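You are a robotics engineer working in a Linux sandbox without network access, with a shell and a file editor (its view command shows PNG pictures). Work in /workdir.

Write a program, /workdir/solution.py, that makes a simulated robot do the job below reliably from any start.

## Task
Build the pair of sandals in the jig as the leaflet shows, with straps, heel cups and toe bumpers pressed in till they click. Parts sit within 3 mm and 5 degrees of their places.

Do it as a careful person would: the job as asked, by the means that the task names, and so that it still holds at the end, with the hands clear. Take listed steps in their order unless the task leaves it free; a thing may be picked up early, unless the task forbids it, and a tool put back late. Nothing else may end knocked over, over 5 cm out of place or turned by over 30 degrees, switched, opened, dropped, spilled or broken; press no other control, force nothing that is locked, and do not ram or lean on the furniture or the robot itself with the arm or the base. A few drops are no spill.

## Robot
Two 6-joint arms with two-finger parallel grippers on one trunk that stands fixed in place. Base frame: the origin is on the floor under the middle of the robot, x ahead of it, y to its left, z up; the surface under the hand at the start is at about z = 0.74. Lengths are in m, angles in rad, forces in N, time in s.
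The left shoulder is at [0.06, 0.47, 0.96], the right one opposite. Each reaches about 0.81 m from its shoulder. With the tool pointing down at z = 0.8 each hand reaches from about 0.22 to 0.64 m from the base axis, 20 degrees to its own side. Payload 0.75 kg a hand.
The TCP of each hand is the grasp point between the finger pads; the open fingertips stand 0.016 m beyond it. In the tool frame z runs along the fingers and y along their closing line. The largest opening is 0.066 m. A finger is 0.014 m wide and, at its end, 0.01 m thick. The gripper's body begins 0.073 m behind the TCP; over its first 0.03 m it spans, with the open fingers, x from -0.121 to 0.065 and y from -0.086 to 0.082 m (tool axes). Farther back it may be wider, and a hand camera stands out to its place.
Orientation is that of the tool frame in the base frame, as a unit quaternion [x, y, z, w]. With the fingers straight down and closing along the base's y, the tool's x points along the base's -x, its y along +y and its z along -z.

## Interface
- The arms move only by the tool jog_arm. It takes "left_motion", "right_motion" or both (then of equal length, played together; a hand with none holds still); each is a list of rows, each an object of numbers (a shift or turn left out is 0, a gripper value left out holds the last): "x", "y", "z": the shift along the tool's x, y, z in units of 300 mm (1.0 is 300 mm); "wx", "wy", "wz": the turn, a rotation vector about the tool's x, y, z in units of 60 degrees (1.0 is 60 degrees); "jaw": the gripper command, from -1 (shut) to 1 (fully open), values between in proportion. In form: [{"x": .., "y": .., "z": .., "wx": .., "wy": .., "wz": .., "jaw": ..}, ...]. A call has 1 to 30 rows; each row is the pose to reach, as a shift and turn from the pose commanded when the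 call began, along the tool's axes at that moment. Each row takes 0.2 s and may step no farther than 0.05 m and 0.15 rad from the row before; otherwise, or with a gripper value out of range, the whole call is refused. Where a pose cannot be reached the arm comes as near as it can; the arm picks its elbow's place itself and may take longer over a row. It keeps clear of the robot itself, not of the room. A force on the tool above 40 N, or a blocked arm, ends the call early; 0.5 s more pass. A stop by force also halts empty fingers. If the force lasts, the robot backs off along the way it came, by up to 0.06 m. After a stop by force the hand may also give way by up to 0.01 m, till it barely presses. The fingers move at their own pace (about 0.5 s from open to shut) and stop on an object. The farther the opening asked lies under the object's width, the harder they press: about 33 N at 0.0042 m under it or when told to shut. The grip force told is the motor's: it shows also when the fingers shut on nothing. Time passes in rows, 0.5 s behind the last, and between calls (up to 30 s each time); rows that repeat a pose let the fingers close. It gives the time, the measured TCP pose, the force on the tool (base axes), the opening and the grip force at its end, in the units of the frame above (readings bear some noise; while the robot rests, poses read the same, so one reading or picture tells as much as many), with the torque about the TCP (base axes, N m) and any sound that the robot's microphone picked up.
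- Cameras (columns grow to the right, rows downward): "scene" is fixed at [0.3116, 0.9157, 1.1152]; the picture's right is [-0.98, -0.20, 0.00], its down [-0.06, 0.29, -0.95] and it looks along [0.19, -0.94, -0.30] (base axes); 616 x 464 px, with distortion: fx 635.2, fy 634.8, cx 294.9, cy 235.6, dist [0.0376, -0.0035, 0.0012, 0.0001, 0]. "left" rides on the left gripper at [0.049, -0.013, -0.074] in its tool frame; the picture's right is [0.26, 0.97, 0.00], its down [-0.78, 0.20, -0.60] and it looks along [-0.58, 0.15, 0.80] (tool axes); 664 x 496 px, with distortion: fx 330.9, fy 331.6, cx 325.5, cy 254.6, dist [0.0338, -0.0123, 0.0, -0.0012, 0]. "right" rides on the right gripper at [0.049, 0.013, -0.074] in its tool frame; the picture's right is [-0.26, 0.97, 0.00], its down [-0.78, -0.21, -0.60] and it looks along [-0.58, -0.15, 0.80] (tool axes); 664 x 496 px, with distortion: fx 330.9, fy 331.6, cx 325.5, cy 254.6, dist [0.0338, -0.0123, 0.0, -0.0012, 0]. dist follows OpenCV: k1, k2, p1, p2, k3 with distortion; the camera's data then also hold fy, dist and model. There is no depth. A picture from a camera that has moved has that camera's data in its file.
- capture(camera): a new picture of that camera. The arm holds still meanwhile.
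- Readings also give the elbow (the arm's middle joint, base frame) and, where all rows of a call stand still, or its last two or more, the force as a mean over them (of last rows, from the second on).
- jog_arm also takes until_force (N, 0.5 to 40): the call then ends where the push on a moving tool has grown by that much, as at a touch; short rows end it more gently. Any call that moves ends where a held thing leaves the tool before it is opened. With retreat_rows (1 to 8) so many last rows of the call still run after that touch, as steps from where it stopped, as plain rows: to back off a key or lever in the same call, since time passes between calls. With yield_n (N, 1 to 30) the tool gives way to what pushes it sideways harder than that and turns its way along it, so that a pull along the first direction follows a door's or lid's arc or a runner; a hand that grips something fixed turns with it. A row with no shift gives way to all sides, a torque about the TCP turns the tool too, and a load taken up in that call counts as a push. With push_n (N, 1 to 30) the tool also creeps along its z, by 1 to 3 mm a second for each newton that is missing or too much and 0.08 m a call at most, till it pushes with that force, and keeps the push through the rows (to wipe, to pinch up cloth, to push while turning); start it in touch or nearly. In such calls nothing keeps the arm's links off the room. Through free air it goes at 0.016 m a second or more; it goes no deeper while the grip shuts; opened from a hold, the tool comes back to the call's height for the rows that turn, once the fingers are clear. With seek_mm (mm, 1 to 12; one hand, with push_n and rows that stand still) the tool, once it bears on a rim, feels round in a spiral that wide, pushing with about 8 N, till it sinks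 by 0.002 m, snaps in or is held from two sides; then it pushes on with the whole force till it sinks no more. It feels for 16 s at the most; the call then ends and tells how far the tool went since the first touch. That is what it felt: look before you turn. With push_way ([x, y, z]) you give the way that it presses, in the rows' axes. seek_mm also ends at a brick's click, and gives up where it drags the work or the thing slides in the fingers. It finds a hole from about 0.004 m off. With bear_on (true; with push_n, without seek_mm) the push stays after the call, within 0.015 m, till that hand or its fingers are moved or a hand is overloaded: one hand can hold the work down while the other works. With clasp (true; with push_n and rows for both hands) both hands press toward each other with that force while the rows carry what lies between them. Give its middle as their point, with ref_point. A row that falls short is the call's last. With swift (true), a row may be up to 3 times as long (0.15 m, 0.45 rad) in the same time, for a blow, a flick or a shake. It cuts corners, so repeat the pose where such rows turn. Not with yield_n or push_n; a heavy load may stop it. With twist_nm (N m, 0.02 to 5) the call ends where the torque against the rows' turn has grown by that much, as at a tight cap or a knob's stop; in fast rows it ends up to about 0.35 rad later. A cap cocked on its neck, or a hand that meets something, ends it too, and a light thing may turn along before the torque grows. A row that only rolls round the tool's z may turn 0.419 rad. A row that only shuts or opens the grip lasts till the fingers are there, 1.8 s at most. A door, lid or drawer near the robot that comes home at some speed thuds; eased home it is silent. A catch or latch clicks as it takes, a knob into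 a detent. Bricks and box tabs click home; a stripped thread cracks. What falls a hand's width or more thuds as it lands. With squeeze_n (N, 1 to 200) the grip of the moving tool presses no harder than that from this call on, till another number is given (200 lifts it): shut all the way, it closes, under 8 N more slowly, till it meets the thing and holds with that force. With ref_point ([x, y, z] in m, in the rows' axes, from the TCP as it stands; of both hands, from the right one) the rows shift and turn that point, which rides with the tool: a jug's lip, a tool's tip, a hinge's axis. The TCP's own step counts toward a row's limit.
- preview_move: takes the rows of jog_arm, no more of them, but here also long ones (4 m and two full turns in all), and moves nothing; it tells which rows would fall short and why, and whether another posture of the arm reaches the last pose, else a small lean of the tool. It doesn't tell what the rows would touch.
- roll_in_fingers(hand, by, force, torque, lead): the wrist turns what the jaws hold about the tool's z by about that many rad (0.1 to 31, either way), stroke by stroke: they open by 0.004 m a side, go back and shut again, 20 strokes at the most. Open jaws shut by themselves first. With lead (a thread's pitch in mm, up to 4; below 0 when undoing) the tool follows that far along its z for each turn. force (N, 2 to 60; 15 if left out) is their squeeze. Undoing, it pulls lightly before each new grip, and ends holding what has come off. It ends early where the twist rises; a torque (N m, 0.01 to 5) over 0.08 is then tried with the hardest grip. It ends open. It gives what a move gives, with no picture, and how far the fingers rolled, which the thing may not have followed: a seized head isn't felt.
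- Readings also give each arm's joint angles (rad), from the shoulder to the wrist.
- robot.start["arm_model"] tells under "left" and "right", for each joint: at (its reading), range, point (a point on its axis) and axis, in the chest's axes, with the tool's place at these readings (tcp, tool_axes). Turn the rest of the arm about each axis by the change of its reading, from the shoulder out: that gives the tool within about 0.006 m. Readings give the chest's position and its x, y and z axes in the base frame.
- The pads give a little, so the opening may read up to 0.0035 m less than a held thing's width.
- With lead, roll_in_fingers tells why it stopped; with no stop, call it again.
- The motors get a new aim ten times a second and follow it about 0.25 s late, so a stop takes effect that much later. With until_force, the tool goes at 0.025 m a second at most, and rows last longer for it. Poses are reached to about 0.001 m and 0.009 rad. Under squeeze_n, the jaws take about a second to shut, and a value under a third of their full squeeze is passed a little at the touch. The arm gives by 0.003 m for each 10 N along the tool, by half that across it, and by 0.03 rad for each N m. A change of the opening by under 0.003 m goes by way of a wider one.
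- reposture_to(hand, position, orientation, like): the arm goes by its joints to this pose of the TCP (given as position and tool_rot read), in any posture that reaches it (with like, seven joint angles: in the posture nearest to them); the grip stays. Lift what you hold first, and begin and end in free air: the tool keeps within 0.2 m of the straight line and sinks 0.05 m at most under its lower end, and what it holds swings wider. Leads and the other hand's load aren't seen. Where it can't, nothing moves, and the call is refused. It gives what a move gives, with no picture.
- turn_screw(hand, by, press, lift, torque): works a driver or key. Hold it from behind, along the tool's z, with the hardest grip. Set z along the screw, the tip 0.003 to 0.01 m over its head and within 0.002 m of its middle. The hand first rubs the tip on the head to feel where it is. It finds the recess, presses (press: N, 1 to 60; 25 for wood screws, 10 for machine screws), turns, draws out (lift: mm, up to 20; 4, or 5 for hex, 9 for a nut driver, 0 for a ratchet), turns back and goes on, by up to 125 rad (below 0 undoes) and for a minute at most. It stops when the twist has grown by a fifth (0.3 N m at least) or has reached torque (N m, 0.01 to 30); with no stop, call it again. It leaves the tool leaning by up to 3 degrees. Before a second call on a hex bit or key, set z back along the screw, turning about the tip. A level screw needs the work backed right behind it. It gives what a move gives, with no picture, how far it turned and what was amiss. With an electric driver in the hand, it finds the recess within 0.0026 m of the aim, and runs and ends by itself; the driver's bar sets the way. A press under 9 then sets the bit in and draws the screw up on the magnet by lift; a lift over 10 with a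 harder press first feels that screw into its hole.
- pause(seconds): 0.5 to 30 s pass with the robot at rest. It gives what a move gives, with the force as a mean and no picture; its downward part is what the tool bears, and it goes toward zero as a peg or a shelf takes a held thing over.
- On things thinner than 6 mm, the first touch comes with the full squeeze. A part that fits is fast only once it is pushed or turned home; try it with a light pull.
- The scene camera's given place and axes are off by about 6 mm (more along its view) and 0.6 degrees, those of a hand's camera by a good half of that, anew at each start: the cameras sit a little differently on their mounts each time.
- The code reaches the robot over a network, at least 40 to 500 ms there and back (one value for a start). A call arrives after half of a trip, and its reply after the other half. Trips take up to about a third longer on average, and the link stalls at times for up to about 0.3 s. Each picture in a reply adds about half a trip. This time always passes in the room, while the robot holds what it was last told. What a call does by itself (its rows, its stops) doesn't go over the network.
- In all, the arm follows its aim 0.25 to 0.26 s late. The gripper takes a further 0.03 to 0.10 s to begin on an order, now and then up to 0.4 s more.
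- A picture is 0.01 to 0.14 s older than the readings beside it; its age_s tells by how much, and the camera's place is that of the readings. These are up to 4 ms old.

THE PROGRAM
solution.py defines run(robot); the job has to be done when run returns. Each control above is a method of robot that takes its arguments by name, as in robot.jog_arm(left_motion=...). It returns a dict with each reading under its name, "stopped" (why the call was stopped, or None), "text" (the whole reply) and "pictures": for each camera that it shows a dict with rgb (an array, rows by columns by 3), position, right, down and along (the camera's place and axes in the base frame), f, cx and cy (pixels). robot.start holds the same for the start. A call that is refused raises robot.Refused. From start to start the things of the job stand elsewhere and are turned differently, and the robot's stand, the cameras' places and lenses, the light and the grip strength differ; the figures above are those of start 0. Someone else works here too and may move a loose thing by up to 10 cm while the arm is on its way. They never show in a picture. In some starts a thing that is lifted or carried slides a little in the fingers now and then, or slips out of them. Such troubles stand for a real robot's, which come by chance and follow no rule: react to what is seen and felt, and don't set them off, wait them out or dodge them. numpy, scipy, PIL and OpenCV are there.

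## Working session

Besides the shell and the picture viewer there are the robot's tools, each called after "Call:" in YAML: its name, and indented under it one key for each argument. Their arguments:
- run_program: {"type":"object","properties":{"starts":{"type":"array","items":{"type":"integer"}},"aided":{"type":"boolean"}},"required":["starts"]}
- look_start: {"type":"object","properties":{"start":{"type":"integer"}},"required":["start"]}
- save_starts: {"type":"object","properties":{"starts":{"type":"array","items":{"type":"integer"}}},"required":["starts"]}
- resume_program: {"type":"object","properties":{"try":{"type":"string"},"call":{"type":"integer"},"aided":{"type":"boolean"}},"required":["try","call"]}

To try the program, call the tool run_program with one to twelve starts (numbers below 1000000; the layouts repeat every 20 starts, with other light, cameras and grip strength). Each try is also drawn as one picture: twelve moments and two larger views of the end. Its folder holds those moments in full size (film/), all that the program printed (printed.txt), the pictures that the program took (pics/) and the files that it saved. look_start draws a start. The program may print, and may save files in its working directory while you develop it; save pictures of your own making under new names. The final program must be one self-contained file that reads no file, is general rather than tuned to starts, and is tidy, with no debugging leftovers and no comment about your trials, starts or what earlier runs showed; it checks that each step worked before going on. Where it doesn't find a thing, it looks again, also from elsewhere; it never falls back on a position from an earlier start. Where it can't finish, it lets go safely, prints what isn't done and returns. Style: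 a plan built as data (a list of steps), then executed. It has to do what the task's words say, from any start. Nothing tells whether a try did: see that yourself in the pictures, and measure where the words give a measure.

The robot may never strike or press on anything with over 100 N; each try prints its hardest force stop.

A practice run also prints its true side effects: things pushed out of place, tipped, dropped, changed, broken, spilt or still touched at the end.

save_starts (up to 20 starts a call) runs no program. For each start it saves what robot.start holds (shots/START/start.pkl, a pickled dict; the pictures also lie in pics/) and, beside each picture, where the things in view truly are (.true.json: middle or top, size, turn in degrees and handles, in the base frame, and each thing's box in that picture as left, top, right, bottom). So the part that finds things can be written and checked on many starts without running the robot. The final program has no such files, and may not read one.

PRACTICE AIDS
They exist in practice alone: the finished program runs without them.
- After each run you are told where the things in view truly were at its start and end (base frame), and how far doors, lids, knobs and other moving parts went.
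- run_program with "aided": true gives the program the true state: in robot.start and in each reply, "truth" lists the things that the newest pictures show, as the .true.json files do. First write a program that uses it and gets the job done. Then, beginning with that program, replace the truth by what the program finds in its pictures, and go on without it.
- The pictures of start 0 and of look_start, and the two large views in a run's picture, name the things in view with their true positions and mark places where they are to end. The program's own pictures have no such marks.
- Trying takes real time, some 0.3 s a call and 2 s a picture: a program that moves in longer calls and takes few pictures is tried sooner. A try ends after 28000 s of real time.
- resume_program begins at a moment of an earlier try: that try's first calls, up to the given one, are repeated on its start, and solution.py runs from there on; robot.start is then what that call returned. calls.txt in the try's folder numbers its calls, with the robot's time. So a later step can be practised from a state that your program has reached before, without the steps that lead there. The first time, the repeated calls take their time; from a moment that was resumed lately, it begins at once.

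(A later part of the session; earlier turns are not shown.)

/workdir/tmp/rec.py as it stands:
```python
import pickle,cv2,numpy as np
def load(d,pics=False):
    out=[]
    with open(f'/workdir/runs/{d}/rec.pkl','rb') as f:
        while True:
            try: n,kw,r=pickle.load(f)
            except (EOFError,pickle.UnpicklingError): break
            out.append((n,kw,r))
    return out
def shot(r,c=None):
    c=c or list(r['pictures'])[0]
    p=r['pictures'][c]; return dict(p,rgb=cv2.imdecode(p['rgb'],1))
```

Call:
run_program:
  starts: [4,5,6,7,8,9,10,11,12,13,14,15]
  aided: true

```text
start 4: the program ran to its end; ended at 762 s after 375 calls; force stops 13, the hardest at 61 N; side effects: none; picture: runs/018_start4/film.png
truly, at the start (base frame, m): left outsole middle [0.489, 0.149, 0.746], turned 4.0 degrees; left footbed middle [0.496, 0.268, 0.746], turned -5.0 degrees; heel cushion middle [0.356, 0.262, 0.75], turned -23.0 degrees; ball cushion middle [0.459, 0.361, 0.75], turned -21.0 degrees; shank middle [0.559, 0.366, 0.747], turned -14.0 degrees; right outsole middle [0.507, -0.221, 0.746], turned 0.0 degrees; right footbed middle [0.437, -0.356, 0.746], turned -12.0 degrees; heel cushion middle [0.438, -0.493, 0.75], turned 9.0 degrees; ball cushion middle [0.579, -0.432, 0.75], turned 9.0 degrees; shank middle [0.534, -0.471, 0.747], turned 2.0 degrees; heel cup middle [0.64, -0.007, 0.77], turned 0.0 degrees; toe bumper middle [0.64, 0.076, 0.762], turned 0.0 degrees; instep strap middle [0.64, 0.159, 0.777], turned 0.0 degrees; middle strap middle [0.64, 0.242, 0.772], turned 0.0 degrees; toe strap middle [0.64, 0.325, 0.768], turned 0.0 degrees; heel cup middle [0.64, -0.093, 0.77], turned 0.0 degrees
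truly, at the end (base frame, m): left outsole middle [0.465, 0.01, 0.751], turned 0.0 degrees; left footbed middle [0.532, 0.138, 0.746], turned 39.0 degrees; heel cushion middle [0.4, 0.013, 0.76], turned -10.0 degrees; ball cushion middle [0.49, 0.169, 0.75], turned -13.0 degrees; shank middle [0.559, 0.366, 0.747], turned -14.0 degrees; right outsole middle [0.465, -0.11, 0.751], turned 0.0 degrees; right footbed middle [0.465, -0.11, 0.763], turned 0.0 degrees; heel cushion middle [0.4, -0.113, 0.76], turned -8.0 degrees; ball cushion middle [0.501, -0.111, 0.76], turned -1.0 degrees; shank middle [0.534, -0.471, 0.747], turned 2.0 degrees; heel cup middle [0.64, -0.007, 0.77], turned 0.0 degrees; toe bumper middle [0.64, 0.076, 0.762], turned 0.0 degrees; instep strap middle [0.64, 0.159, 0.777], turned 0.0 degrees; middle strap middle [0.64, 0.242, 0.772], turned 0.0 degrees; toe strap middle [0.64, 0.325, 0.768], turned 0.0 degrees; heel cup middle [0.379, -0.112, 0.777], turned 0.0 degrees
CRASH if isinstance(thing, Hand) else self.place(thing.parent) @ thing.pose
                                                      ~~~~~~~~~~~~~~~~~~~~~~~~~^~~~~~~~~~~~
ValueError: matmul: Input operand 1 does not have enough dimensions (has 0, gufunc core with signature (n?,k),(k,m?)->(n?,m?) requires 1)

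calls 375 pics 108 real 814 cpu 104

start 5: the program ran to its end; ended at 1709 s after 738 calls; force stops 0; side effects: none; picture: runs/018_start5/film.png
truly, at the start (base frame, m): left outsole middle [0.505, 0.134, 0.746], turned 5.0 degrees; left footbed middle [0.428, 0.262, 0.746], turned -4.0 degrees; heel cushion middle [0.47, 0.394, 0.75], turned 30.0 degrees; ball cushion middle [0.459, 0.344, 0.75], turned 7.0 degrees; shank middle [0.573, 0.373, 0.747], turned -25.0 degrees; right outsole middle [0.475, -0.237, 0.746], turned 7.0 degrees; right footbed middle [0.449, -0.364, 0.746], turned -1.0 degrees; heel cushion middle [0.44, -0.492, 0.75], turned -12.0 degrees; ball cushion middle [0.431, -0.434, 0.75], turned -28.0 degrees; shank middle [0.553, -0.467, 0.747], turned 14.0 degrees; heel cup middle [0.64, -0.007, 0.77], turned 0.0 degrees; toe bumper middle [0.64, 0.076, 0.762], turned 0.0 degrees; instep strap middle [0.64, 0.159, 0.777], turned 0.0 degrees; middle strap middle [0.64, 0.242, 0.772], turned 0.0 degrees; toe strap middle [0.64, 0.325, 0.768], turned 0.0 degrees; heel cup middle [0.64, -0.093, 0.77], turned 0.0 degrees
truly, at the end (base frame, m): left outsole middle [0.465, 0.01, 0.751], turned 0.0 degrees; left footbed middle [0.483, -0.046, 0.761], turned 10.0 degrees; heel cushion middle [0.4, 0.013, 0.76], turned 41.0 degrees; ball cushion middle [0.501, 0.01, 0.76], turned 2.0 degrees; shank middle [0.449, 0.015, 0.76], turned -2.0 degrees; right outsole middle [0.465, -0.11, 0.751], turned 0.0 degrees; right footbed middle [0.465, -0.11, 0.763], turned 0.0 degrees; heel cushion middle [0.4, -0.112, 0.76], turned -29.0 degrees; ball cushion middle [0.501, -0.111, 0.76], turned -1.0 degrees; heel cup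 middle [0.64, -0.007, 0.77], turned 0.0 degrees; toe bumper middle [0.599, -0.055, 0.758], turned 4.0 degrees; instep strap middle [0.412, 0.014, 0.765], turned -22.0 degrees; middle strap middle [0.504, 0.0, 0.773], turned -43.0 degrees; toe strap middle [0.526, -0.019, 0.766], turned -17.0 degrees; heel cup middle [0.378, -0.112, 0.777], turned 0.0 degrees; toe bumper middle [0.551, -0.106, 0.769], turned 0.0 degrees
calls 738 pics 193 real 1690 cpu 162

start 6: the program ran to its end; ended at 1016 s after 499 calls; force stops 0; side effects: none; picture: runs/018_start6/film.png
truly, at the start (base frame, m): left outsole middle [0.429, 0.13, 0.746], turned -1.0 degrees; left footbed middle [0.458, 0.257, 0.746], turned -10.0 degrees; heel cushion middle [0.354, 0.383, 0.75], turned -20.0 degrees; ball cushion middle [0.424, 0.341, 0.75], turned -4.0 degrees; shank middle [0.483, 0.336, 0.747], turned -10.0 degrees; right outsole middle [0.458, -0.247, 0.746], turned 6.0 degrees; right footbed middle [0.459, -0.367, 0.746], turned 1.0 degrees; heel cushion middle [0.378, -0.457, 0.75], turned 15.0 degrees; ball cushion middle [0.441, -0.483, 0.75], turned -20.0 degrees; shank middle [0.463, -0.435, 0.747], turned -7.0 degrees; heel cup middle [0.64, -0.007, 0.77], turned 0.0 degrees; toe bumper middle [0.64, 0.076, 0.762], turned 0.0 degrees; instep strap middle [0.64, 0.159, 0.777], turned 0.0 degrees; middle strap middle [0.64, 0.242, 0.772], turned 0.0 degrees; toe strap middle [0.64, 0.325, 0.768], turned 0.0 degrees; heel cup middle [0.64, -0.093, 0.77], turned 0.0 degrees
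truly, at the end (base frame, m): left outsole middle [0.465, 0.01, 0.751], turned 0.0 degrees; left footbed middle [0.465, 0.01, 0.763], turned 1.0 degrees; ball cushion middle [0.501, 0.009, 0.76], turned 2.0 degrees; right outsole middle [0.465, -0.11, 0.751], turned 0.0 degrees; right footbed middle [0.465, -0.111, 0.763], turned 0.0 degrees; heel cushion middle [0.387, -0.162, 0.755], turned -6.0 degrees; ball cushion middle [0.501, -0.111, 0.76], turned 0.0 degrees; heel cup middle [0.582, -0.068, 0.755], turned 57.0 degrees; toe bumper middle [0.64, 0.076, 0.762], turned 0.0 degrees; instep strap middle [0.451, 0.012, 0.784], turned 1.0 degrees; middle strap middle [0.483, 0.011, 0.779], turned 0.0 degrees; toe strap middle [0.515, 0.008, 0.774], turned 0.0 degrees; heel cup middle [0.378, -0.112, 0.777], turned 0.0 degrees; toe bumper middle [0.551, -0.106, 0.769], turned 0.0 degrees; instep strap middle [0.451, -0.113, 0.784], turned 0.0 degrees; middle strap middle [0.483, -0.112, 0.779], turned 0.0 degrees
calls 499 pics 145 real 1097 cpu 107

start 7: the program ran to its end; ended at 1211 s after 551 calls; force stops 0; side effects: none; picture: runs/018_start7/film.png
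truly, at the start (base frame, m): left outsole middle [0.469, 0.154, 0.746], turned 2.0 degrees; left footbed middle [0.444, 0.272, 0.746], turned -2.0 degrees; heel cushion middle [0.38, 0.354, 0.75], turned 39.0 degrees; ball cushion middle [0.452, 0.356, 0.75], turned -20.0 degrees; shank middle [0.558, 0.369, 0.747], turned -18.0 degrees; right outsole middle [0.5, -0.239, 0.746], turned 8.0 degrees; right footbed middle [0.426, -0.35, 0.746], turned 3.0 degrees; heel cushion middle [0.365, -0.44, 0.75], turned 24.0 degrees; ball cushion middle [0.501, -0.48, 0.75], turned -36.0 degrees; shank middle [0.589, -0.435, 0.747], turned 23.0 degrees; heel cup middle [0.64, -0.007, 0.77], turned 0.0 degrees; toe bumper middle [0.64, 0.076, 0.762], turned 0.0 degrees; instep strap middle [0.64, 0.159, 0.777], turned 0.0 degrees; middle strap middle [0.64, 0.242, 0.772], turned 0.0 degrees; toe strap middle [0.64, 0.325, 0.768], turned 0.0 degrees; heel cup middle [0.64, -0.093, 0.77], turned 0.0 degrees
truly, at the end (base frame, m): left outsole middle [0.464, 0.01, 0.751], turned 0.0 degrees; left footbed middle [0.464, 0.01, 0.763], turned 0.0 degrees; heel cushion middle [0.399, 0.011, 0.76], turned 48.0 degrees; ball cushion middle [0.5, 0.01, 0.76], turned 1.0 degrees; right outsole middle [0.464, -0.11, 0.751], turned 0.0 degrees; right footbed middle [0.464, -0.111, 0.763], turned 0.0 degrees; heel cushion middle [0.399, -0.113, 0.76], turned 3.0 degrees; ball cushion middle [0.5, -0.11, 0.76], turned 0.0 degrees; heel cup middle [0.378, 0.012, 0.777], turned 0.0 degrees; toe bumper middle [0.551, 0.006, 0.769], turned 0.0 degrees; instep strap middle [0.451, 0.012, 0.784], turned 1.0 degrees; middle strap middle [0.483, 0.012, 0.779], turned 0.0 degrees; toe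 strap middle [0.515, 0.009, 0.774], turned 1.0 degrees; heel cup middle [0.378, -0.112, 0.777], turned 0.0 degrees; toe bumper middle [0.551, -0.106, 0.769], turned 0.0 degrees; instep strap middle [0.451, -0.113, 0.784], turned 0.0 degrees
calls 551 pics 157 real 1295 cpu 123

start 8: the program ran to its end; ended at 977 s after 453 calls; force stops 0; side effects: none; picture: runs/018_start8/film.png
truly, at the start (base frame, m): left outsole middle [0.478, 0.139, 0.746], turned 5.0 degrees; left footbed middle [0.453, 0.261, 0.746], turned -9.0 degrees; heel cushion middle [0.342, 0.339, 0.75], turned -11.0 degrees; ball cushion middle [0.443, 0.379, 0.75], turned 19.0 degrees; shank middle [0.531, 0.371, 0.747], turned -14.0 degrees; right outsole middle [0.442, -0.24, 0.746], turned 10.0 degrees; right footbed middle [0.437, -0.37, 0.746], turned -2.0 degrees; heel cushion middle [0.469, -0.489, 0.75], turned 3.0 degrees; ball cushion middle [0.412, -0.483, 0.75], turned -3.0 degrees; shank middle [0.592, -0.449, 0.747], turned -16.0 degrees; heel cup middle [0.64, -0.007, 0.77], turned 0.0 degrees; toe bumper middle [0.64, 0.076, 0.762], turned 0.0 degrees; instep strap middle [0.64, 0.159, 0.777], turned 0.0 degrees; middle strap middle [0.64, 0.242, 0.772], turned 0.0 degrees; toe strap middle [0.64, 0.325, 0.768], turned 0.0 degrees; heel cup middle [0.64, -0.093, 0.77], turned 0.0 degrees
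truly, at the end (base frame, m): left outsole middle [0.464, 0.01, 0.751], turned 0.0 degrees; left footbed middle [0.464, 0.01, 0.763], turned 0.0 degrees; heel cushion middle [0.4, 0.013, 0.76], turned -1.0 degrees; ball cushion middle [0.5, 0.01, 0.76], turned 0.0 degrees; right outsole middle [0.464, -0.11, 0.751], turned 0.0 degrees; right footbed middle [0.464, -0.11, 0.763], turned -1.0 degrees; heel cushion middle [0.399, -0.112, 0.76], turned -10.0 degrees; ball cushion middle [0.5, -0.111, 0.76], turned -1.0 degrees; heel cup middle [0.378, 0.012, 0.777], turned -1.0 degrees; toe bumper middle [0.551, 0.006, 0.769], turned 0.0 degrees; instep strap middle [0.451, 0.013, 0.784], turned 0.0 degrees; middle strap middle [0.483, 0.012, 0.779], turned 0.0 degrees; toe strap middle [0.515, 0.009, 0.774], turned 0.0 degrees; heel cup middle [0.378, -0.112, 0.777], turned 0.0 degrees; toe bumper middle [0.551, -0.106, 0.769], turned -1.0 degrees; instep strap middle [0.451, -0.112, 0.784], turned -1.0 degrees
calls 453 pics 122 real 1057 cpu 88

start 9: the program ran to its end; ended at 1037 s after 509 calls; force stops 0; side effects: none; picture: runs/018_start9/film.png
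truly, at the start (base frame, m): left outsole middle [0.46, 0.138, 0.746], turned 0.0 degrees; left footbed middle [0.492, 0.268, 0.746], turned -4.0 degrees; heel cushion middle [0.427, 0.387, 0.75], turned -26.0 degrees; ball cushion middle [0.352, 0.229, 0.75], turned 10.0 degrees; shank middle [0.488, 0.346, 0.747], turned -21.0 degrees; right outsole middle [0.461, -0.247, 0.746], turned 6.0 degrees; right footbed middle [0.436, -0.361, 0.746], turned 0.0 degrees; heel cushion middle [0.371, -0.467, 0.75], turned -35.0 degrees; ball cushion middle [0.434, -0.45, 0.75], turned 21.0 degrees; shank middle [0.574, -0.432, 0.747], turned -14.0 degrees; heel cup middle [0.64, -0.007, 0.77], turned 0.0 degrees; toe bumper middle [0.64, 0.076, 0.762], turned 0.0 degrees; instep strap middle [0.64, 0.159, 0.777], turned 0.0 degrees; middle strap middle [0.64, 0.242, 0.772], turned 0.0 degrees; toe strap middle [0.64, 0.325, 0.768], turned 0.0 degrees; heel cup middle [0.64, -0.093, 0.77], turned 0.0 degrees
truly, at the end (base frame, m): left outsole middle [0.464, 0.01, 0.751], turned 1.0 degrees; left footbed middle [0.464, 0.01, 0.763], turned 1.0 degrees; heel cushion middle [0.4, 0.011, 0.76], turned -15.0 degrees; ball cushion middle [0.501, 0.01, 0.76], turned 1.0 degrees; right outsole middle [0.464, -0.11, 0.751], turned -1.0 degrees; right footbed middle [0.464, -0.11, 0.763], turned -1.0 degrees; ball cushion middle [0.501, -0.11, 0.76], turned -1.0 degrees; heel cup middle [0.584, -0.053, 0.755], turned -120.0 degrees; toe bumper middle [0.551, 0.006, 0.769], turned 0.0 degrees; instep strap middle [0.451, 0.012, 0.784], turned 1.0 degrees; middle strap middle [0.483, 0.012, 0.779], turned 1.0 degrees; toe strap middle [0.515, 0.009, 0.774], turned 0.0 degrees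; heel cup middle [0.378, -0.111, 0.777], turned -1.0 degrees; toe bumper middle [0.551, -0.106, 0.769], turned -1.0 degrees; instep strap middle [0.451, -0.112, 0.784], turned 0.0 degrees; middle strap middle [0.483, -0.112, 0.779], turned -1.0 degrees
calls 509 pics 147 real 1120 cpu 111

start 10: the program ran to its end; ended at 985 s after 496 calls; force stops 0; side effects: none; picture: runs/018_start10/film.png
truly, at the start (base frame, m): left outsole middle [0.511, 0.129, 0.746], turned 3.0 degrees; left footbed middle [0.48, 0.259, 0.746], turned 7.0 degrees; heel cushion middle [0.455, 0.357, 0.75], turned 4.0 degrees; ball cushion middle [0.501, 0.388, 0.75], turned -25.0 degrees; shank middle [0.585, 0.375, 0.747], turned 18.0 degrees; right outsole middle [0.433, -0.226, 0.746], turned -4.0 degrees; right footbed middle [0.451, -0.369, 0.746], turned 2.0 degrees; heel cushion middle [0.431, -0.47, 0.75], turned 5.0 degrees; ball cushion middle [0.539, -0.479, 0.75], turned 11.0 degrees; shank middle [0.482, -0.48, 0.747], turned 29.0 degrees; heel cup middle [0.64, -0.007, 0.77], turned 0.0 degrees; toe bumper middle [0.64, 0.076, 0.762], turned 0.0 degrees; instep strap middle [0.64, 0.159, 0.777], turned 0.0 degrees; middle strap middle [0.64, 0.242, 0.772], turned 0.0 degrees; toe strap middle [0.64, 0.325, 0.768], turned 0.0 degrees; heel cup middle [0.64, -0.093, 0.77], turned 0.0 degrees
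truly, at the end (base frame, m): left outsole middle [0.465, 0.01, 0.751], turned 0.0 degrees; left footbed middle [0.465, 0.01, 0.763], turned 0.0 degrees; heel cushion middle [0.4, 0.012, 0.76], turned 20.0 degrees; ball cushion middle [0.501, 0.01, 0.76], turned 1.0 degrees; right outsole middle [0.464, -0.11, 0.751], turned 0.0 degrees; right footbed middle [0.464, -0.11, 0.763], turned 0.0 degrees; heel cushion middle [0.399, -0.112, 0.76], turned -12.0 degrees; ball cushion middle [0.539, -0.479, 0.75], turned 11.0 degrees; heel cup middle [0.623, -0.01, 0.781], turned -103.0 degrees; toe bumper middle [0.551, 0.006, 0.769], turned 0.0 degrees; instep strap middle [0.451, 0.013, 0.784], turned 0.0 degrees; middle strap middle [0.483, 0.012, 0.779], turned 0.0 degrees; toe strap middle [0.515, 0.009, 0.774], turned 1.0 degrees; heel cup middle [0.378, -0.112, 0.777], turned 0.0 degrees; toe bumper middle [0.551, -0.105, 0.769], turned 1.0 degrees; instep strap middle [0.432, -0.236, 0.748], turned 78.0 degrees
calls 496 pics 147 real 1087 cpu 116

start 11: the program ran to its end; ended at 1192 s after 599 calls; force stops 0; side effects: none; picture: runs/018_start11/film.png
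truly, at the start (base frame, m): left outsole middle [0.423, 0.144, 0.746], turned -1.0 degrees; left footbed middle [0.442, 0.237, 0.746], turned -1.0 degrees; heel cushion middle [0.482, 0.393, 0.75], turned 12.0 degrees; ball cushion middle [0.439, 0.303, 0.75], turned 10.0 degrees; shank middle [0.544, 0.31, 0.747], turned 19.0 degrees; right outsole middle [0.502, -0.23, 0.746], turned 8.0 degrees; right footbed middle [0.444, -0.375, 0.746], turned -1.0 degrees; heel cushion middle [0.403, -0.483, 0.75], turned -21.0 degrees; ball cushion middle [0.498, -0.488, 0.75], turned 6.0 degrees; shank middle [0.59, -0.364, 0.747], turned -34.0 degrees; heel cup middle [0.64, -0.007, 0.77], turned 0.0 degrees; toe bumper middle [0.64, 0.076, 0.762], turned 0.0 degrees; instep strap middle [0.64, 0.159, 0.777], turned 0.0 degrees; middle strap middle [0.64, 0.242, 0.772], turned 0.0 degrees; toe strap middle [0.64, 0.325, 0.768], turned 0.0 degrees; heel cup middle [0.64, -0.093, 0.77], turned 0.0 degrees
truly, at the end (base frame, m): left outsole middle [0.464, 0.01, 0.751], turned 0.0 degrees; left footbed middle [0.464, 0.011, 0.763], turned 0.0 degrees; heel cushion middle [0.399, 0.013, 0.76], turned 23.0 degrees; ball cushion middle [0.5, 0.01, 0.76], turned 1.0 degrees; right outsole middle [0.464, -0.11, 0.751], turned 0.0 degrees; right footbed middle [0.464, -0.11, 0.763], turned 0.0 degrees; heel cushion middle [0.399, -0.112, 0.76], turned -45.0 degrees; ball cushion middle [0.501, -0.11, 0.76], turned 0.0 degrees; heel cup middle [0.378, 0.012, 0.777], turned -1.0 degrees; toe bumper middle [0.551, 0.006, 0.769], turned 1.0 degrees; instep strap middle [0.451, 0.013, 0.784], turned 0.0 degrees; middle strap middle [0.483, 0.012, 0.779], turned 0.0 degrees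; toe strap middle [0.515, 0.009, 0.774], turned 1.0 degrees; heel cup middle [0.378, -0.112, 0.777], turned 0.0 degrees; toe bumper middle [0.551, -0.106, 0.769], turned -1.0 degrees; instep strap middle [0.451, -0.112, 0.784], turned 0.0 degrees
calls 599 pics 184 real 1304 cpu 150

start 12: the program ran to its end; ended at 957 s after 491 calls; force stops 0; side effects: none; picture: runs/018_start12/film.png
truly, at the start (base frame, m): left outsole middle [0.478, 0.139, 0.746], turned 1.0 degrees; left footbed middle [0.478, 0.243, 0.746], turned 2.0 degrees; heel cushion middle [0.374, 0.376, 0.75], turned 20.0 degrees; ball cushion middle [0.455, 0.384, 0.75], turned 32.0 degrees; shank middle [0.569, 0.313, 0.747], turned 23.0 degrees; right outsole middle [0.454, -0.242, 0.746], turned -6.0 degrees; right footbed middle [0.486, -0.355, 0.746], turned -5.0 degrees; heel cushion middle [0.352, -0.455, 0.75], turned -21.0 degrees; ball cushion middle [0.456, -0.476, 0.75], turned 25.0 degrees; shank middle [0.527, -0.463, 0.747], turned 8.0 degrees; heel cup middle [0.64, -0.007, 0.77], turned 0.0 degrees; toe bumper middle [0.64, 0.076, 0.762], turned 0.0 degrees; instep strap middle [0.64, 0.159, 0.777], turned 0.0 degrees; middle strap middle [0.64, 0.242, 0.772], turned 0.0 degrees; toe strap middle [0.64, 0.325, 0.768], turned 0.0 degrees; heel cup middle [0.64, -0.093, 0.77], turned 0.0 degrees
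truly, at the end (base frame, m): left outsole middle [0.464, 0.01, 0.751], turned 0.0 degrees; left footbed middle [0.464, 0.01, 0.763], turned 0.0 degrees; heel cushion middle [0.399, 0.012, 0.76], turned 35.0 degrees; ball cushion middle [0.5, 0.01, 0.76], turned 0.0 degrees; right outsole middle [0.465, -0.11, 0.751], turned 0.0 degrees; right footbed middle [0.464, -0.11, 0.763], turned 0.0 degrees; ball cushion middle [0.501, -0.11, 0.76], turned -1.0 degrees; toe bumper middle [0.551, 0.006, 0.769], turned 0.0 degrees; instep strap middle [0.451, 0.013, 0.784], turned 1.0 degrees; middle strap middle [0.483, 0.012, 0.779], turned 0.0 degrees; toe strap middle [0.515, 0.009, 0.774], turned 0.0 degrees; heel cup middle [0.378, -0.112, 0.777], turned 0.0 degrees; toe bumper middle [0.551, -0.106, 0.769], turned 0.0 degrees; instep strap middle [0.451, -0.113, 0.784], turned -1.0 degrees; middle strap middle [0.483, -0.112, 0.779], turned -1.0 degrees; toe strap middle [0.515, -0.109, 0.774], turned -1.0 degrees
calls 491 pics 146 real 1131 cpu 107

start 13: the program ran to its end; ended at 1132 s after 472 calls; force stops 0; side effects: none; picture: runs/018_start13/film.png
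truly, at the start (base frame, m): left outsole middle [0.494, 0.12, 0.746], turned 0.0 degrees; left footbed middle [0.479, 0.258, 0.746], turned -8.0 degrees; heel cushion middle [0.47, 0.383, 0.75], turned 24.0 degrees; ball cushion middle [0.402, 0.384, 0.75], turned -11.0 degrees; shank middle [0.505, 0.329, 0.747], turned 2.0 degrees; right outsole middle [0.491, -0.242, 0.746], turned 8.0 degrees; right footbed middle [0.454, -0.353, 0.746], turned 5.0 degrees; heel cushion middle [0.347, -0.449, 0.75], turned -14.0 degrees; ball cushion middle [0.431, -0.457, 0.75], turned 10.0 degrees; shank middle [0.581, -0.428, 0.747], turned 11.0 degrees; heel cup middle [0.64, -0.007, 0.77], turned 0.0 degrees; toe bumper middle [0.64, 0.076, 0.762], turned 0.0 degrees; instep strap middle [0.64, 0.159, 0.777], turned 0.0 degrees; middle strap middle [0.64, 0.242, 0.772], turned 0.0 degrees; toe strap middle [0.64, 0.325, 0.768], turned 0.0 degrees; heel cup middle [0.64, -0.093, 0.77], turned 0.0 degrees
truly, at the end (base frame, m): left outsole middle [0.464, 0.01, 0.751], turned 0.0 degrees; left footbed middle [0.464, 0.01, 0.763], turned 0.0 degrees; ball cushion middle [0.501, 0.01, 0.76], turned 0.0 degrees; right outsole middle [0.464, -0.11, 0.751], turned 0.0 degrees; right footbed middle [0.464, -0.11, 0.763], turned 0.0 degrees; ball cushion middle [0.5, -0.11, 0.76], turned -1.0 degrees; toe bumper middle [0.551, 0.006, 0.769], turned 1.0 degrees; instep strap middle [0.451, 0.013, 0.784], turned 1.0 degrees; middle strap middle [0.483, 0.012, 0.779], turned 0.0 degrees; toe strap middle [0.515, 0.009, 0.774], turned 1.0 degrees; heel cup middle [0.378, -0.112, 0.777], turned 0.0 degrees; toe bumper middle [0.551, -0.106, 0.769], turned -1.0 degrees; instep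 strap middle [0.451, -0.113, 0.784], turned 0.0 degrees; middle strap middle [0.483, -0.112, 0.779], turned 0.0 degrees; toe strap middle [0.515, -0.109, 0.774], turned 0.0 degrees
calls 472 pics 132 real 1185 cpu 101

start 14: the program ran to its end; ended at 1093 s after 546 calls; force stops 10, the hardest at 49 N; side effects: none; picture: runs/018_start14/film.png
truly, at the start (base frame, m): left outsole middle [0.471, 0.141, 0.746], turned -1.0 degrees; left footbed middle [0.46, 0.255, 0.746], turned 6.0 degrees; heel cushion middle [0.387, 0.351, 0.75], turned -1.0 degrees; ball cushion middle [0.476, 0.376, 0.75], turned -4.0 degrees; shank middle [0.544, 0.348, 0.747], turned -2.0 degrees; right outsole middle [0.489, -0.232, 0.746], turned -5.0 degrees; right footbed middle [0.477, -0.334, 0.746], turned -2.0 degrees; heel cushion middle [0.42, -0.465, 0.75], turned -28.0 degrees; ball cushion middle [0.475, -0.485, 0.75], turned -36.0 degrees; shank middle [0.577, -0.47, 0.747], turned -11.0 degrees; heel cup middle [0.64, -0.007, 0.77], turned 0.0 degrees; toe bumper middle [0.64, 0.076, 0.762], turned 0.0 degrees; instep strap middle [0.64, 0.159, 0.777], turned 0.0 degrees; middle strap middle [0.64, 0.242, 0.772], turned 0.0 degrees; toe strap middle [0.64, 0.325, 0.768], turned 0.0 degrees; heel cup middle [0.64, -0.093, 0.77], turned 0.0 degrees
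truly, at the end (base frame, m): left outsole middle [0.464, 0.01, 0.751], turned 0.0 degrees; left footbed middle [0.464, 0.01, 0.763], turned 0.0 degrees; heel cushion middle [0.4, 0.011, 0.76], turned 10.0 degrees; ball cushion middle [0.501, 0.01, 0.76], turned 1.0 degrees; right outsole middle [0.464, -0.111, 0.751], turned 0.0 degrees; right footbed middle [0.464, -0.111, 0.763], turned 0.0 degrees; heel cushion middle [0.4, -0.113, 0.76], turned -44.0 degrees; ball cushion middle [0.501, -0.111, 0.76], turned 0.0 degrees; shank middle [0.577, -0.47, 0.747], turned -11.0 degrees; heel cup middle [0.378, 0.012, 0.777], turned -1.0 degrees; toe bumper middle [0.551, 0.006, 0.769], turned 1.0 degrees; instep strap middle [0.451, 0.012, 0.784], turned 0.0 degrees; middle strap middle [0.483, 0.012, 0.779], turned 0.0 degrees; toe strap middle [0.515, 0.009, 0.774], turned 0.0 degrees; heel cup middle [0.378, -0.112, 0.777], turned 0.0 degrees; toe bumper middle [0.551, -0.106, 0.769], turned 0.0 degrees
calls 546 pics 153 real 1239 cpu 115

start 15: the program ran to its end; ended at 932 s after 501 calls; force stops 0; side effects: none; picture: runs/018_start15/film.png
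truly, at the start (base frame, m): left outsole middle [0.481, 0.135, 0.746], turned -7.0 degrees; left footbed middle [0.501, 0.25, 0.746], turned 0.0 degrees; heel cushion middle [0.349, 0.36, 0.75], turned -21.0 degrees; ball cushion middle [0.429, 0.375, 0.75], turned 10.0 degrees; shank middle [0.566, 0.378, 0.747], turned 30.0 degrees; right outsole middle [0.492, -0.249, 0.746], turned 6.0 degrees; right footbed middle [0.501, -0.368, 0.746], turned 1.0 degrees; heel cushion middle [0.361, -0.403, 0.75], turned 30.0 degrees; ball cushion middle [0.444, -0.471, 0.75], turned -4.0 degrees; shank middle [0.531, -0.442, 0.747], turned -29.0 degrees; heel cup middle [0.64, -0.007, 0.77], turned 0.0 degrees; toe bumper middle [0.64, 0.076, 0.762], turned 0.0 degrees; instep strap middle [0.64, 0.159, 0.777], turned 0.0 degrees; middle strap middle [0.64, 0.242, 0.772], turned 0.0 degrees; toe strap middle [0.64, 0.325, 0.768], turned 0.0 degrees; heel cup middle [0.64, -0.093, 0.77], turned 0.0 degrees
truly, at the end (base frame, m): left outsole middle [0.465, 0.009, 0.751], turned 0.0 degrees; left footbed middle [0.465, 0.009, 0.763], turned 0.0 degrees; heel cushion middle [0.4, 0.011, 0.76], turned -1.0 degrees; ball cushion middle [0.501, 0.009, 0.76], turned 0.0 degrees; right outsole middle [0.464, -0.11, 0.751], turned 0.0 degrees; right footbed middle [0.464, -0.11, 0.763], turned 0.0 degrees; heel cushion middle [0.399, -0.112, 0.76], turned 11.0 degrees; ball cushion middle [0.5, -0.111, 0.76], turned -1.0 degrees; heel cup middle [0.379, 0.011, 0.777], turned 0.0 degrees; toe bumper middle [0.552, 0.005, 0.769], turned 0.0 degrees; instep strap middle [0.451, 0.012, 0.784], turned 0.0 degrees; middle strap middle [0.483, 0.011, 0.779], turned 0.0 degrees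; toe strap middle [0.515, 0.008, 0.774], turned 0.0 degrees; heel cup middle [0.378, -0.112, 0.777], turned -1.0 degrees; toe bumper middle [0.551, -0.106, 0.769], turned -1.0 degrees; instep strap middle [0.451, -0.113, 0.784], turned 0.0 degrees
calls 501 pics 144 real 1081 cpu 102
```

```bash
cd /workdir/runs && for s in 4 5 6 7 8 9 10 11 12 13 14 15; do echo "--- $s"; grep -E "TROUBLE|located|!!|press " 018_start$s/log.txt | grep -v "None snap\|None \['snap'\]" | cut -c1-130 | awk '{k=$0; sub(/^ *(!! )?\[[0-9]+\] /,"",k); k=substr(k,1,22); if(k!=p)print; p=k}' | head -24; done
```

```text
--- 4
[57] located right shank 0.77 [ 0.62558399 -0.44033482]
[75] TROUBLE the right shank does not stay in view
[81] located right shank 0.77 [ 0.62248742 -0.44050742]
[99] TROUBLE the right shank does not stay in view
[105] located right shank 0.76 [ 0.62077902 -0.43918917]
[123] TROUBLE the right shank does not stay in view
[129] located left shank 0.77 [0.62052081 0.28796677]
   !! [135] stopped in row 4 (left hand): the force on the tool passed its limit at 42 N (the readings are from after the stop); t
[137] TROUBLE the hand did not get to the left shank
[144] located left shank 0.7 [0.61976201 0.2891484 ]
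   !! [151] stopped in row 3 (left hand): the force on the tool passed its limit at 44 N (the readings are from after the stop); t
[151] TROUBLE the hand did not get to the left shank
   !! [184] None None REACH [4.1, -0.5, -2.0] [0.0, -0.3, 0.1]
   !! [192] None None REACH [-2.9, 0.4, 2.0] [0.7, 1.7, 0.8]
   !! [194] None None REACH [-3.3, 2.3, 1.0] [0.9, -0.2, 0.0]
   !! [196] None None REACH [-2.0, 0.9, 1.7] [0.5, -0.7, 0.8]
   !! [197] None None REACH [-3.4, 1.7, 0.1] [-0.7, 0.0, 0.7]
   !! [198] None None REACH [-3.0, 2.3, 0.3] [-0.3, 0.8, -0.1]
   !! [201] None None REACH [-4.1, 1.6, 1.5] [0.6, 0.0, -0.2]
   !! [202] None None REACH [-2.7, 2.2, 1.7] [-0.9, -0.2, -0.2]
   !! [203] None None REACH [-4.9, 2.0, 4.8] [0.0, -0.3, -1.0]
   !! [204] None None REACH [-3.5, 1.6, 1.0] [-0.2, 0.9, -0.2]
   !! [206] stopped in row 14 (left hand): the force on the tool passed its limit at 56 N (the readings are from after the stop); 
   !! [207] stopped in row 6 (left hand): the force on the tool passed its limit at 61 N (the readings are from after the stop); t
--- 5
[76] TROUBLE the hand did not get to the left shank
   !! [296] None pop  [-0.1, -0.7, -0.4] [-0.2, -0.3, -3.4]
[300] press right heel cup 0.87 [-0.1 -0.4  1.2  0.1 -0.1 -0.1] [1.  1.1 7.3]
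[309] TROUBLE the hand did not get to the left heel cup
   !! [343] None pop  [0.1, -0.2, -0.5] [1.1, 2.6, -2.3]
[347] press right toe bumper 0.9 [-1.1 -0.5  2.4  0.  -0.3 -0.1] [-2.3 -2.4  4.5]
   !! [406] stopped in row 9 (left hand): the held thing left the tool; the commanded pose is now the measured one None  [2.5, -4.
[417] press left toe bumper 0.0 [-3.2  0.6 -5.2 -0.3  0.7 -0.1] [-10.8  18.6  60.4]
[569] press left toe strap 0.0 [-3.1 -5.2 19.  -2.9  1.4  0.1] [-3.6  5.7 14.8]
[634] press left middle strap 0.0044 [ 1.8 -2.4 15.  -1.6 -0.1 -0.1] [0.3 0.3 7.4]
[670] press left instep strap 0.0 [ 0.4  0.7  0.3  0.1 -0.3 -0.3] [-0.1 -0.2  7. ]
--- 6
[83] TROUBLE the hand did not get to the left shank
[155] located right heel cushion 0.84 [ 0.3437261  -0.40488628]
   !! [162] stopped in row 13 (right hand): the held thing left the tool; the commanded pose is now the measured one None  [2.9, -
[162] TROUBLE the right heel cushion slipped from the fingers
   !! [280] stopped in row 3 (right hand): the held thing left the tool; the commanded pose is now the measured one None  [1.0, -1
[281] TROUBLE the left heel cup slipped from the fingers
   !! [319] None pop  [1.0, -0.5, 1.1] [1.0, 0.9, -3.8]
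[323] press right toe bumper 0.89 [-0.5  0.4  2.5  0.   0.1  0.3] [ 1.1 -0.6  7.4]
[335] TROUBLE the hand did not get to the left toe bumper
[346] TROUBLE the left toe bumper is nowhere to be seen
   !! [375] None pop  [0.0, -1.3, -2.6] [0.3, 0.3, -0.4]
[379] press left toe strap 0.75 [ 0.2 -0.5  2.2 -0.7  1.4 -0.7] [-0.7  1.2  2.5]
   !! [399] None pop  [1.3, -2.2, -2.5] [0.3, -0.4, -0.2]
[403] press left middle strap 0.78 [ 0.7 -0.4  2.3 -0.7  0.1 -0.3] [ 0.3 -1.   7. ]
   !! [447] None pop  [0.7, -1.0, 0.5] [0.1, 0.2, -2.2]
[451] press right toe strap 0.83 [-0.   0.4  1.1  1.1  0.2  0.1] [0.8 0.8 6.8]
   !! [471] None pop  [1.2, -0.5, 0.0] [1.0, 0.7, -3.1]
[475] press right middle strap 0.8 [ 0.4  0.2  2.6  0.7 -0.1  0.2] [ 0.8 -1.4  6.1]
--- 7
[50] located right shank 0.83 [ 0.60927855 -0.3766766 ]
[64] TROUBLE the right shank does not stay in view
   !! [366] None pop  [0.1, -0.1, 0.1] [0.7, 2.8, -3.6]
[370] press right toe bumper 0.85 [ 0.  -0.4  2.3  0.1  0.1 -0.3] [ 0.1 -1.4  6.6]
   !! [387] None pop  [-1.1, 3.0, 2.2] [0.7, 1.4, -2.1]
   !! [449] None pop  [0.2, -0.2, -2.1] [-0.2, 0.2, 0.3]
[453] press left middle strap 0.79 [ 0.5  0.   2.2 -0.3 -0.1  0.2] [0.5 0.3 7.1]
   !! [472] None pop  [-0.2, 0.9, -2.6] [0.5, -0.4, 0.3]
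[476] press left instep strap 0.73 [ 0.2 -0.2  2.3 -0.1 -0.1  0.5] [1.3 0.3 7.3]
   !! [516] None pop  [0.4, -0.9, -0.6] [-0.3, 0.6, -2.9]
[520] press right middle strap 0.76 [ 0.2  0.1  2.4  0.5  0.  -0. ] [0.3 0.2 7.1]
   !! [542] None pop  [0.5, 0.2, 0.6] [-0.4, 0.2, -2.0]
[546] press right instep strap 0.75 [-0.3 -0.2  1.4  0.2 -0.2  0. ] [0.4 2.2 9. ]
--- 8
   !! [189] stopped in row 2 (left hand): the held thing left the tool; the commanded pose is now the measured one None  [-0.3, -0
[189] TROUBLE the left footbed slipped from the fingers
[193] located left footbed 0.95 [0.44728034 0.25805788]
   !! [255] None pop  [-0.1, -0.4, -0.1] [1.7, 3.1, -3.2]
[260] press left heel cup 0.87 [-0.3  0.6  1.1  0.   0.1 -0.8] [0.7 0.3 7.1]
   !! [305] None pop  [1.1, -1.7, -2.2] [0.7, 0.7, -0.3]
[309] press left toe bumper 0.91 [-0.4  0.5  2.3 -0.2  0.3 -0.3] [-3.   1.3 -0.2]
   !! [334] None pop  [0.1, 0.1, -2.3] [-0.6, -0.8, -0.7]
[338] press left toe strap 0.78 [-0.1  0.1  0.9 -0.8  0.6 -0.5] [ 1.1 -0.2  6.4]
   !! [445] None pop  [0.2, -0.6, -0.1] [1.2, 0.6, -2.8]
[449] press right instep strap 0.74 [ 0.6 -0.1  0.8  0.2 -0.3 -0.4] [0.8 0.1 8.3]
--- 9
[142] located left ball cushion 0.8 [0.35080193 0.22649231]
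[267] TROUBLE the hand did not get to the left heel cup
   !! [283] stopped in row 3 (right hand): the held thing left the tool; the commanded pose is now the measured one None  [-0.2, -
[284] TROUBLE the left heel cup slipped from the fingers
   !! [328] None pop  [4.9, -7.4, -1.9] [1.5, 0.5, -0.7]
[332] press left toe bumper 0.92 [-0.5  0.1  1.1 -0.1  0.1  0. ] [ 1.1 -1.1 10.3]
   !! [354] None pop  [4.3, -7.2, -1.9] [-0.2, -0.2, 0.0]
[358] press left toe strap 0.79 [-0.1  0.1  0.9 -0.5  1.2 -0.1] [0.2 1.6 5.9]
   !! [381] None pop  [0.7, 0.6, -2.6] [-0.2, -1.0, 0.3]
[385] press left middle strap 0.74 [-0.  -0.3  1.  -0.6  0.   0.3] [0.6 0.6 5.1]
   !! [405] None pop  [-0.4, 0.1, -2.1] [-0.3, -0.7, 0.4]
[409] press left instep strap 0.75 [ 0.2 -0.5  1.3 -0.4 -0.1  0.1] [-0.9  1.5  5.5]
   !! [436] None pop  [1.2, -0.2, -0.5] [0.1, 0.4, -2.8]
[440] press right toe strap 0.76 [-0.   0.1  2.3  1.   1.   0.4] [1.8 0.7 7.5]
   !! [471] None pop  [1.1, -0.5, -0.5] [0.9, 0.9, -1.6]
[475] press right middle strap 0.79 [ 0.2  0.4  0.9  0.6 -0.3 -0.2] [ 0.7 -0.1  8.5]
--- 10
[153] TROUBLE the right ball cushion is nowhere to be seen
[237] TROUBLE the hand did not get to the left heel cup
   !! [246] stopped in row 3 (right hand): the held thing left the tool; the commanded pose is now the measured one None  [0.3, -0
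[247] TROUBLE the left heel cup slipped from the fingers
   !! [275] None pop  [0.7, 0.5, -0.2] [0.8, -1.0, -2.0]
[279] press right toe bumper 0.87 [-0.4  0.5  1.1  0.  -0.1  0.5] [ 0.5 -1.9  7.3]
   !! [321] None pop  [4.1, -6.9, -3.2] [0.3, 0.9, -0.5]
[326] press left toe bumper 0.92 [-1.4  0.9  2.2  0.   0.4 -0.6] [-1.4  0.7  4.1]
   !! [375] None pop  [0.3, -0.3, -1.9] [-0.3, -0.4, -0.9]
[379] press left middle strap 0.78 [-0.9  1.   2.4 -0.4  0.   0.1] [ 0.3 -0.3  7.9]
   !! [404] None pop  [0.3, 0.4, -2.5] [-0.2, -0.3, -0.2]
[408] press left instep strap 0.76 [-1.   0.5  1.4  0.2 -0.2  0.5] [-0.5  1.2  5.6]
   !! [420] stopped in row 8 (right hand): the held thing left the tool; the commanded pose is now the measured one None  [-1.9, 0
[422] TROUBLE the right toe strap slipped from the fingers
   !! [477] stopped in row 11 (right hand): the held thing left the tool; the commanded pose is now the measured one pop  [0.1, 0.
[477] TROUBLE the right instep strap slipped from the fingers
--- 11
[188] located right ball cushion 0.8 [ 0.4682005  -0.50952874]
   !! [314] None pop  [0.5, 0.3, -0.8] [2.6, 2.6, -2.3]
[318] press right toe bumper 0.9 [-0.7 -0.3  2.5  0.3 -0.1 -0.9] [-0.1  0.2  6.1]
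   !! [369] None pop  [4.5, -6.7, -3.1] [0.0, -0.1, 0.7]
[373] press left toe strap 0.78 [-0.1  0.3  0.8 -0.3  1.8 -0. ] [-1.3  3.6  1.6]
   !! [403] None pop  [2.7, -3.1, -2.1] [-0.2, 0.4, 0.8]
[407] press left middle strap 0.8 [ 0.4 -0.   2.4 -0.6  0.1  0.1] [ 1.2 -0.1 10.3]
   !! [450] None pop  [-0.3, -0.7, -0.5] [0.1, 0.5, -1.2]
[455] press right toe strap 0.79 [ 0.3 -0.1  2.1  0.4  1.   1. ] [ 0.1 -0.   4.9]
   !! [465] stopped in row 12 (right hand): the held thing left the tool; the commanded pose is now the measured one None  [1.3, -
   !! [466] stopped in row 2 (right hand): the held thing left the tool; the commanded pose is now the measured one None  [1.5, -0
[467] TROUBLE the right middle strap slipped from the fingers
[477] located right middle strap 0.83 [ 0.63846465 -0.38221409]
[521] TROUBLE the right middle strap does not stay in view
[532] located right middle strap 0.85 [ 0.6364321  -0.38317748]
[565] TROUBLE the right middle strap does not stay in view
   !! [591] None pop  [0.4, -0.5, 0.4] [1.1, -0.8, -2.2]
[595] press right instep strap 0.78 [ 0.4 -0.3  0.8  0.1 -0.3 -0. ] [0.4 0.1 8. ]
--- 12
   !! [249] None pop  [0.3, -0.7, -1.0] [0.4, 0.7, -3.0]
[253] press right heel cup 0.87 [-1.   0.7  1.1  0.1  0.1  0.4] [ 1.2 -0.5  6.5]
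   !! [321] None pop  [5.1, -6.8, -3.1] [-0.3, -0.3, -1.3]
[325] press left toe bumper 0.91 [-0.6  0.3  2.5 -0.3  0.2 -0.8] [-0.3 -0.   5.1]
   !! [348] None pop  [5.0, -5.1, -2.1] [0.2, 0.0, 0.5]
[352] press left toe strap 0.81 [ 0.1  0.4  2.3 -0.8  0.7 -0.9] [0.4 1.2 7.4]
   !! [371] None pop  [1.0, -1.4, -2.7] [-0.2, -0.3, -0.8]
[376] press left middle strap 0.78 [ 0.1  0.2  2.6 -0.7  0.1  0. ] [-0.7 -0.5  6.7]
   !! [393] None pop  [1.3, 0.1, -3.0] [-1.3, -0.5, -0.1]
[397] press left instep strap 0.77 [-0.3  0.4  1.4 -0.  -0.1  0.6] [0.9 0.2 6.3]
   !! [418] None pop  [1.3, -0.9, -0.1] [0.1, 0.7, -2.8]
[422] press right toe strap 0.79 [ 0.2 -0.2  0.7  0.6  0.4 -0.3] [-0.6  0.7  5.8]
   !! [446] None pop  [0.1, -0.4, -0.1] [0.6, -1.1, -3.1]
[450] press right middle strap 0.81 [ 0.3 -0.2  2.1  0.6 -0.1 -0.1] [0.5 1.1 8.2]
   !! [482] None pop  [-0.2, 0.1, 1.3] [0.2, -0.2, -3.3]
[486] press right instep strap 0.8 [-0.2 -0.4  1.1 -0.1 -0.2 -0.6] [2.2 0.1 8.9]
--- 13
[86] located left shank 0.92 [0.50204416 0.33234059]
[290] TROUBLE the hand did not get to the right toe bumper
   !! [403] None pop  [-0.6, -0.9, -2.5] [0.7, 0.6, -0.7]
[407] press left instep strap 0.75 [-0.2 -0.2  1.   0.1  0.   0.6] [0.6 0.6 6.7]
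   !! [449] None pop  [0.3, -1.2, 0.3] [-0.5, -0.7, -2.3]
[453] press right middle strap 0.81 [ 0.5 -0.2  0.8  0.5 -0.1 -0. ] [ 0.9 -0.1  6.8]
--- 14
   !! [56] stopped in row 5 (right hand): the force on the tool passed its limit at 47 N (the readings are from after the stop); t
   !! [58] stopped in row 6 (right hand): the force on the tool passed its limit at 43 N (the readings are from after the stop); t
   !! [59] stopped in row 5 (right hand): the force on the tool passed its limit at 41 N (the readings are from after the stop); t
[60] TROUBLE the hand did not get to the right shank
   !! [65] stopped in row 7 (right hand): the force on the tool passed its limit at 46 N (the readings are from after the stop); t
   !! [66] stopped in row 9 (right hand): the force on the tool passed its limit at 43 N (the readings are from after the stop); t
   !! [68] stopped in row 2 (right hand): the force on the tool passed its limit at 42 N (the readings are from after the stop); t
[68] TROUBLE the hand did not get to the right shank
   !! [74] stopped in row 4 (right hand): the force on the tool passed its limit at 46 N (the readings are from after the stop); t
   !! [75] stopped in row 5 (right hand): the force on the tool passed its limit at 41 N (the readings are from after the stop); t
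   !! [76] stopped in row 6 (right hand): the force on the tool passed its limit at 49 N (the readings are from after the stop); t
[77] TROUBLE the hand did not get to the right shank
   !! [399] None pop  [5.1, -8.8, -2.4] [0.9, -0.2, -0.5]
[403] press left toe bumper 0.92 [-0.7  0.8  1.  -0.4  0.3  0.5] [2.  1.4 8. ]
   !! [454] None pop  [1.3, -1.8, -2.0] [0.1, 0.1, 0.5]
[458] press left middle strap 0.8 [-0.1  0.4  0.8 -0.4  0.1 -0. ] [-0.1  0.6  5.7]
   !! [538] None pop  [0.8, -0.1, -0.2] [-0.1, 0.6, -3.0]
[542] press right instep strap 0.8 [ 0.  -0.1  0.8 -0.  -0.2 -0.1] [-0.3 -0.2  6.4]
--- 15
   !! [336] None pop  [4.1, -7.9, -3.8] [1.1, 0.9, -0.7]
[341] press left toe bumper 0.89 [-1.3  2.3  2.2 -0.2  0.5 -0. ] [ 0.1 -0.5  6.3]
   !! [367] None pop  [2.8, -2.5, -2.2] [-0.1, 0.4, 0.4]
[371] press left toe strap 0.75 [-1.   1.8  0.8 -0.7  0.9  0. ] [-2.   1.5  2.5]
   !! [423] None pop  [0.4, -0.6, -2.1] [-0.4, 1.0, 0.2]
[427] press left instep strap 0.72 [ 0.  -0.3  1.1 -0.6 -0.1  0.1] [-1.1  1.3  2.8]
   !! [451] None pop  [0.4, -1.0, -1.0] [-0.1, 1.2, -2.7]
[456] press right toe strap 0.8 [-0.1  0.2  2.3  0.9  0.5  1.3] [ 0.7 -0.4  5.8]
   !! [477] None pop  [0.6, -0.2, -0.1] [0.3, 1.1, -2.6]
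[481] press right middle strap 0.8 [-0.  -0.1  0.9  0.6 -0.1  0.1] [-0.1  0.8  7.5]
```

```bash
cd /workdir/runs && sed -n 1,2p 018_start4/log.txt | cut -c1-700; grep -n "" 018_start4/log.txt | sed -n '/STEP shank -1/,+12p' | cut -c1-150; echo; sed -n 1,2p 018_start7/log.txt | cut -c1-700;  grep -n "" 018_start7/log.txt | sed -n '/STEP shank -1/,+22p' | cut -c1-150; sed -n 2p 018_start10/log.txt | cut -c1-700; cat ../tmp/a2.py
```

```text
[7] survey left [('left outsole', 0.96, array([0.49 , 0.158])), ('left footbed', 0.94, array([0.4973, 0.2766])), ('left shank', 0.7, array([0.6264, 0.2769])), ('left heel cushion', None, array([0.3576, 0.2674])), ('left ball cushion', 0.71, array([0.4613, 0.3681]))]
[10] survey right [('right outsole', 0.96, array([ 0.5074, -0.219 ])), ('right footbed', 0.96, array([ 0.4363, -0.3536])), ('right shank', 0.91, array([ 0.6262, -0.4396])), ('right heel cushion', 0.78, array([ 0.4394, -0.4888])), ('right ball cushion', 0.9, array([ 0.5811, -0.4277]))]
36:[50] == STEP shank -1
37:[50] grasp right shank right 213 tilt 10 skew 0
38:[54] seen 0.0429 [-0.5 -0.1 -0.  -0.  -0.  -0. ]
39:[57] located right shank 0.77 [ 0.62558399 -0.44033482]
40:[57] grasp right shank right 213 tilt 10 skew 0
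41:[60] seen 0.0594 [-0.  0. -0.  0. -0. -0.]
42:[63] located right shank 0.77 [ 0.62451059 -0.44058989]
43:[63] grasp right shank right 213 tilt 10 skew 0
44:[66] seen 0.07 [ 0.  0. -0.  0. -0.  0.]
45:[69] located right shank 0.74 [ 0.62402522 -0.44058399]
46:[69] grasp right shank right 213 tilt 10 skew 0
47:[72] seen 0.0644 [-0.  0. -0. -0. -0. -0.]
48:[75] located right shank 0.77 [ 0.6232162  -0.44055342]

[5] survey left [('left outsole', 0.97, array([0.4563, 0.1451])), ('left footbed', 0.93, array([0.4333, 0.2642])), ('left shank', 0.96, array([0.55  , 0.3563])), ('left heel cushion', 0.84, array([0.3705, 0.3441])), ('left ball cushion', 0.9, array([0.4432, 0.3452]))]
[8] survey right [('right outsole', 0.96, array([ 0.4861, -0.2515])), ('right footbed', 0.93, array([ 0.4098, -0.361 ])), ('right shank', 0.88, array([ 0.5744, -0.4458])), ('right heel cushion', 0.76, array([ 0.349 , -0.4478])), ('right ball cushion', 0.88, array([ 0.4855, -0.4893]))]
31:[45] == STEP shank -1
32:[45] grasp right shank right 195 tilt 10 skew 0
33:[48] seen 0.42 [ 0.4  0.   0.   0.  -0.   0. ]
34:[50] located right shank 0.83 [ 0.60927855 -0.3766766 ]
35:[50] grasp right shank right 397 tilt 10 skew 0
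36:[53] seen 0.1 [ 0.3  0.1  0.  -0.   0.   0. ]
37:[56] located right shank 0.83 [ 0.57340719 -0.44703865]
38:[56] grasp right shank right 195 tilt 10 skew 0
39:[58] seen 0.44 [ 0.1  0.   0.  -0.   0.   0. ]
40:[60] located right shank 0.83 [ 0.57273186 -0.44704333]
41:[60] grasp right shank right 195 tilt 10 skew 0
42:[62] seen 0.43 [-0.  0. -0. -0.  0.  0.]
43:[64] located right shank 0.82 [ 0.57240798 -0.44693958]
44:[64] TROUBLE the right shank does not stay in view
45:[64] grasp right shank right 195 tilt 10 skew 0
46:[66] seen 0.47 [-0.6 -0.3 -0.  -0.  -0.  -1.4]
47:[67] reach [-0.5  0.9 -1. ] [-0.2  0.3  0.1]
48:[68] gap 0.0091 0.01
49:[69] held 0.56 [-0.7 -0.4 -2.  -0.2 -0.   0.2]
50:[73]   try [-3.6 -1.1  9.3 -0.5  0.6  0.2]
51:[74]   try [ 1.3  3.  14.3  0.4 -0.1 -0.1]
52:[75]   try [-0.2  2.3 13.  -0.   0.1 -0.2]
53:[76]   try [ 0.3  0.3 11.1  0.1  0.2 -0.1]
[12] survey right [('right outsole', 0.82, array([ 0.4313, -0.2342])), ('right footbed', 0.94, array([ 0.4477, -0.3776])), ('right shank', 0.93, array([ 0.479 , -0.4874])), ('right heel cushion', 0.77, array([ 0.4276, -0.4769])), ('right ball cushion', None, False)]
import rec,sys,numpy as np
np.set_printoptions(suppress=True,precision=4,linewidth=200)
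d,h,a,b=sys.argv[1],sys.argv[2],int(sys.argv[3]),int(sys.argv[4])
R=rec.load(d)
for i in range(a,b+1):
    n,kw,r=R[i]
    if n=='capture': print(i,'capture',kw['camera']); continue
    m=kw.get(h+'_motion')
    if m is None: print(i,n,'other'); continue
    print(i,round(r['time'],1),r[h+'_position'],r[h+'_joint angles'],r[h+'_finger_gap'],r[h+'_contact_force'],r.get('heard'),len(m),'rows',(r['stopped'] or '')[:400])
    if str(i) in sys.argv[5:]:
        for row in m: print('     ',np.round(np.array([row[k] for k in 'xyz'])*300,1),np.round(np.array([row[k] for k in ('wx','wy','wz')])*60,1),round(row['jaw'],2))
```

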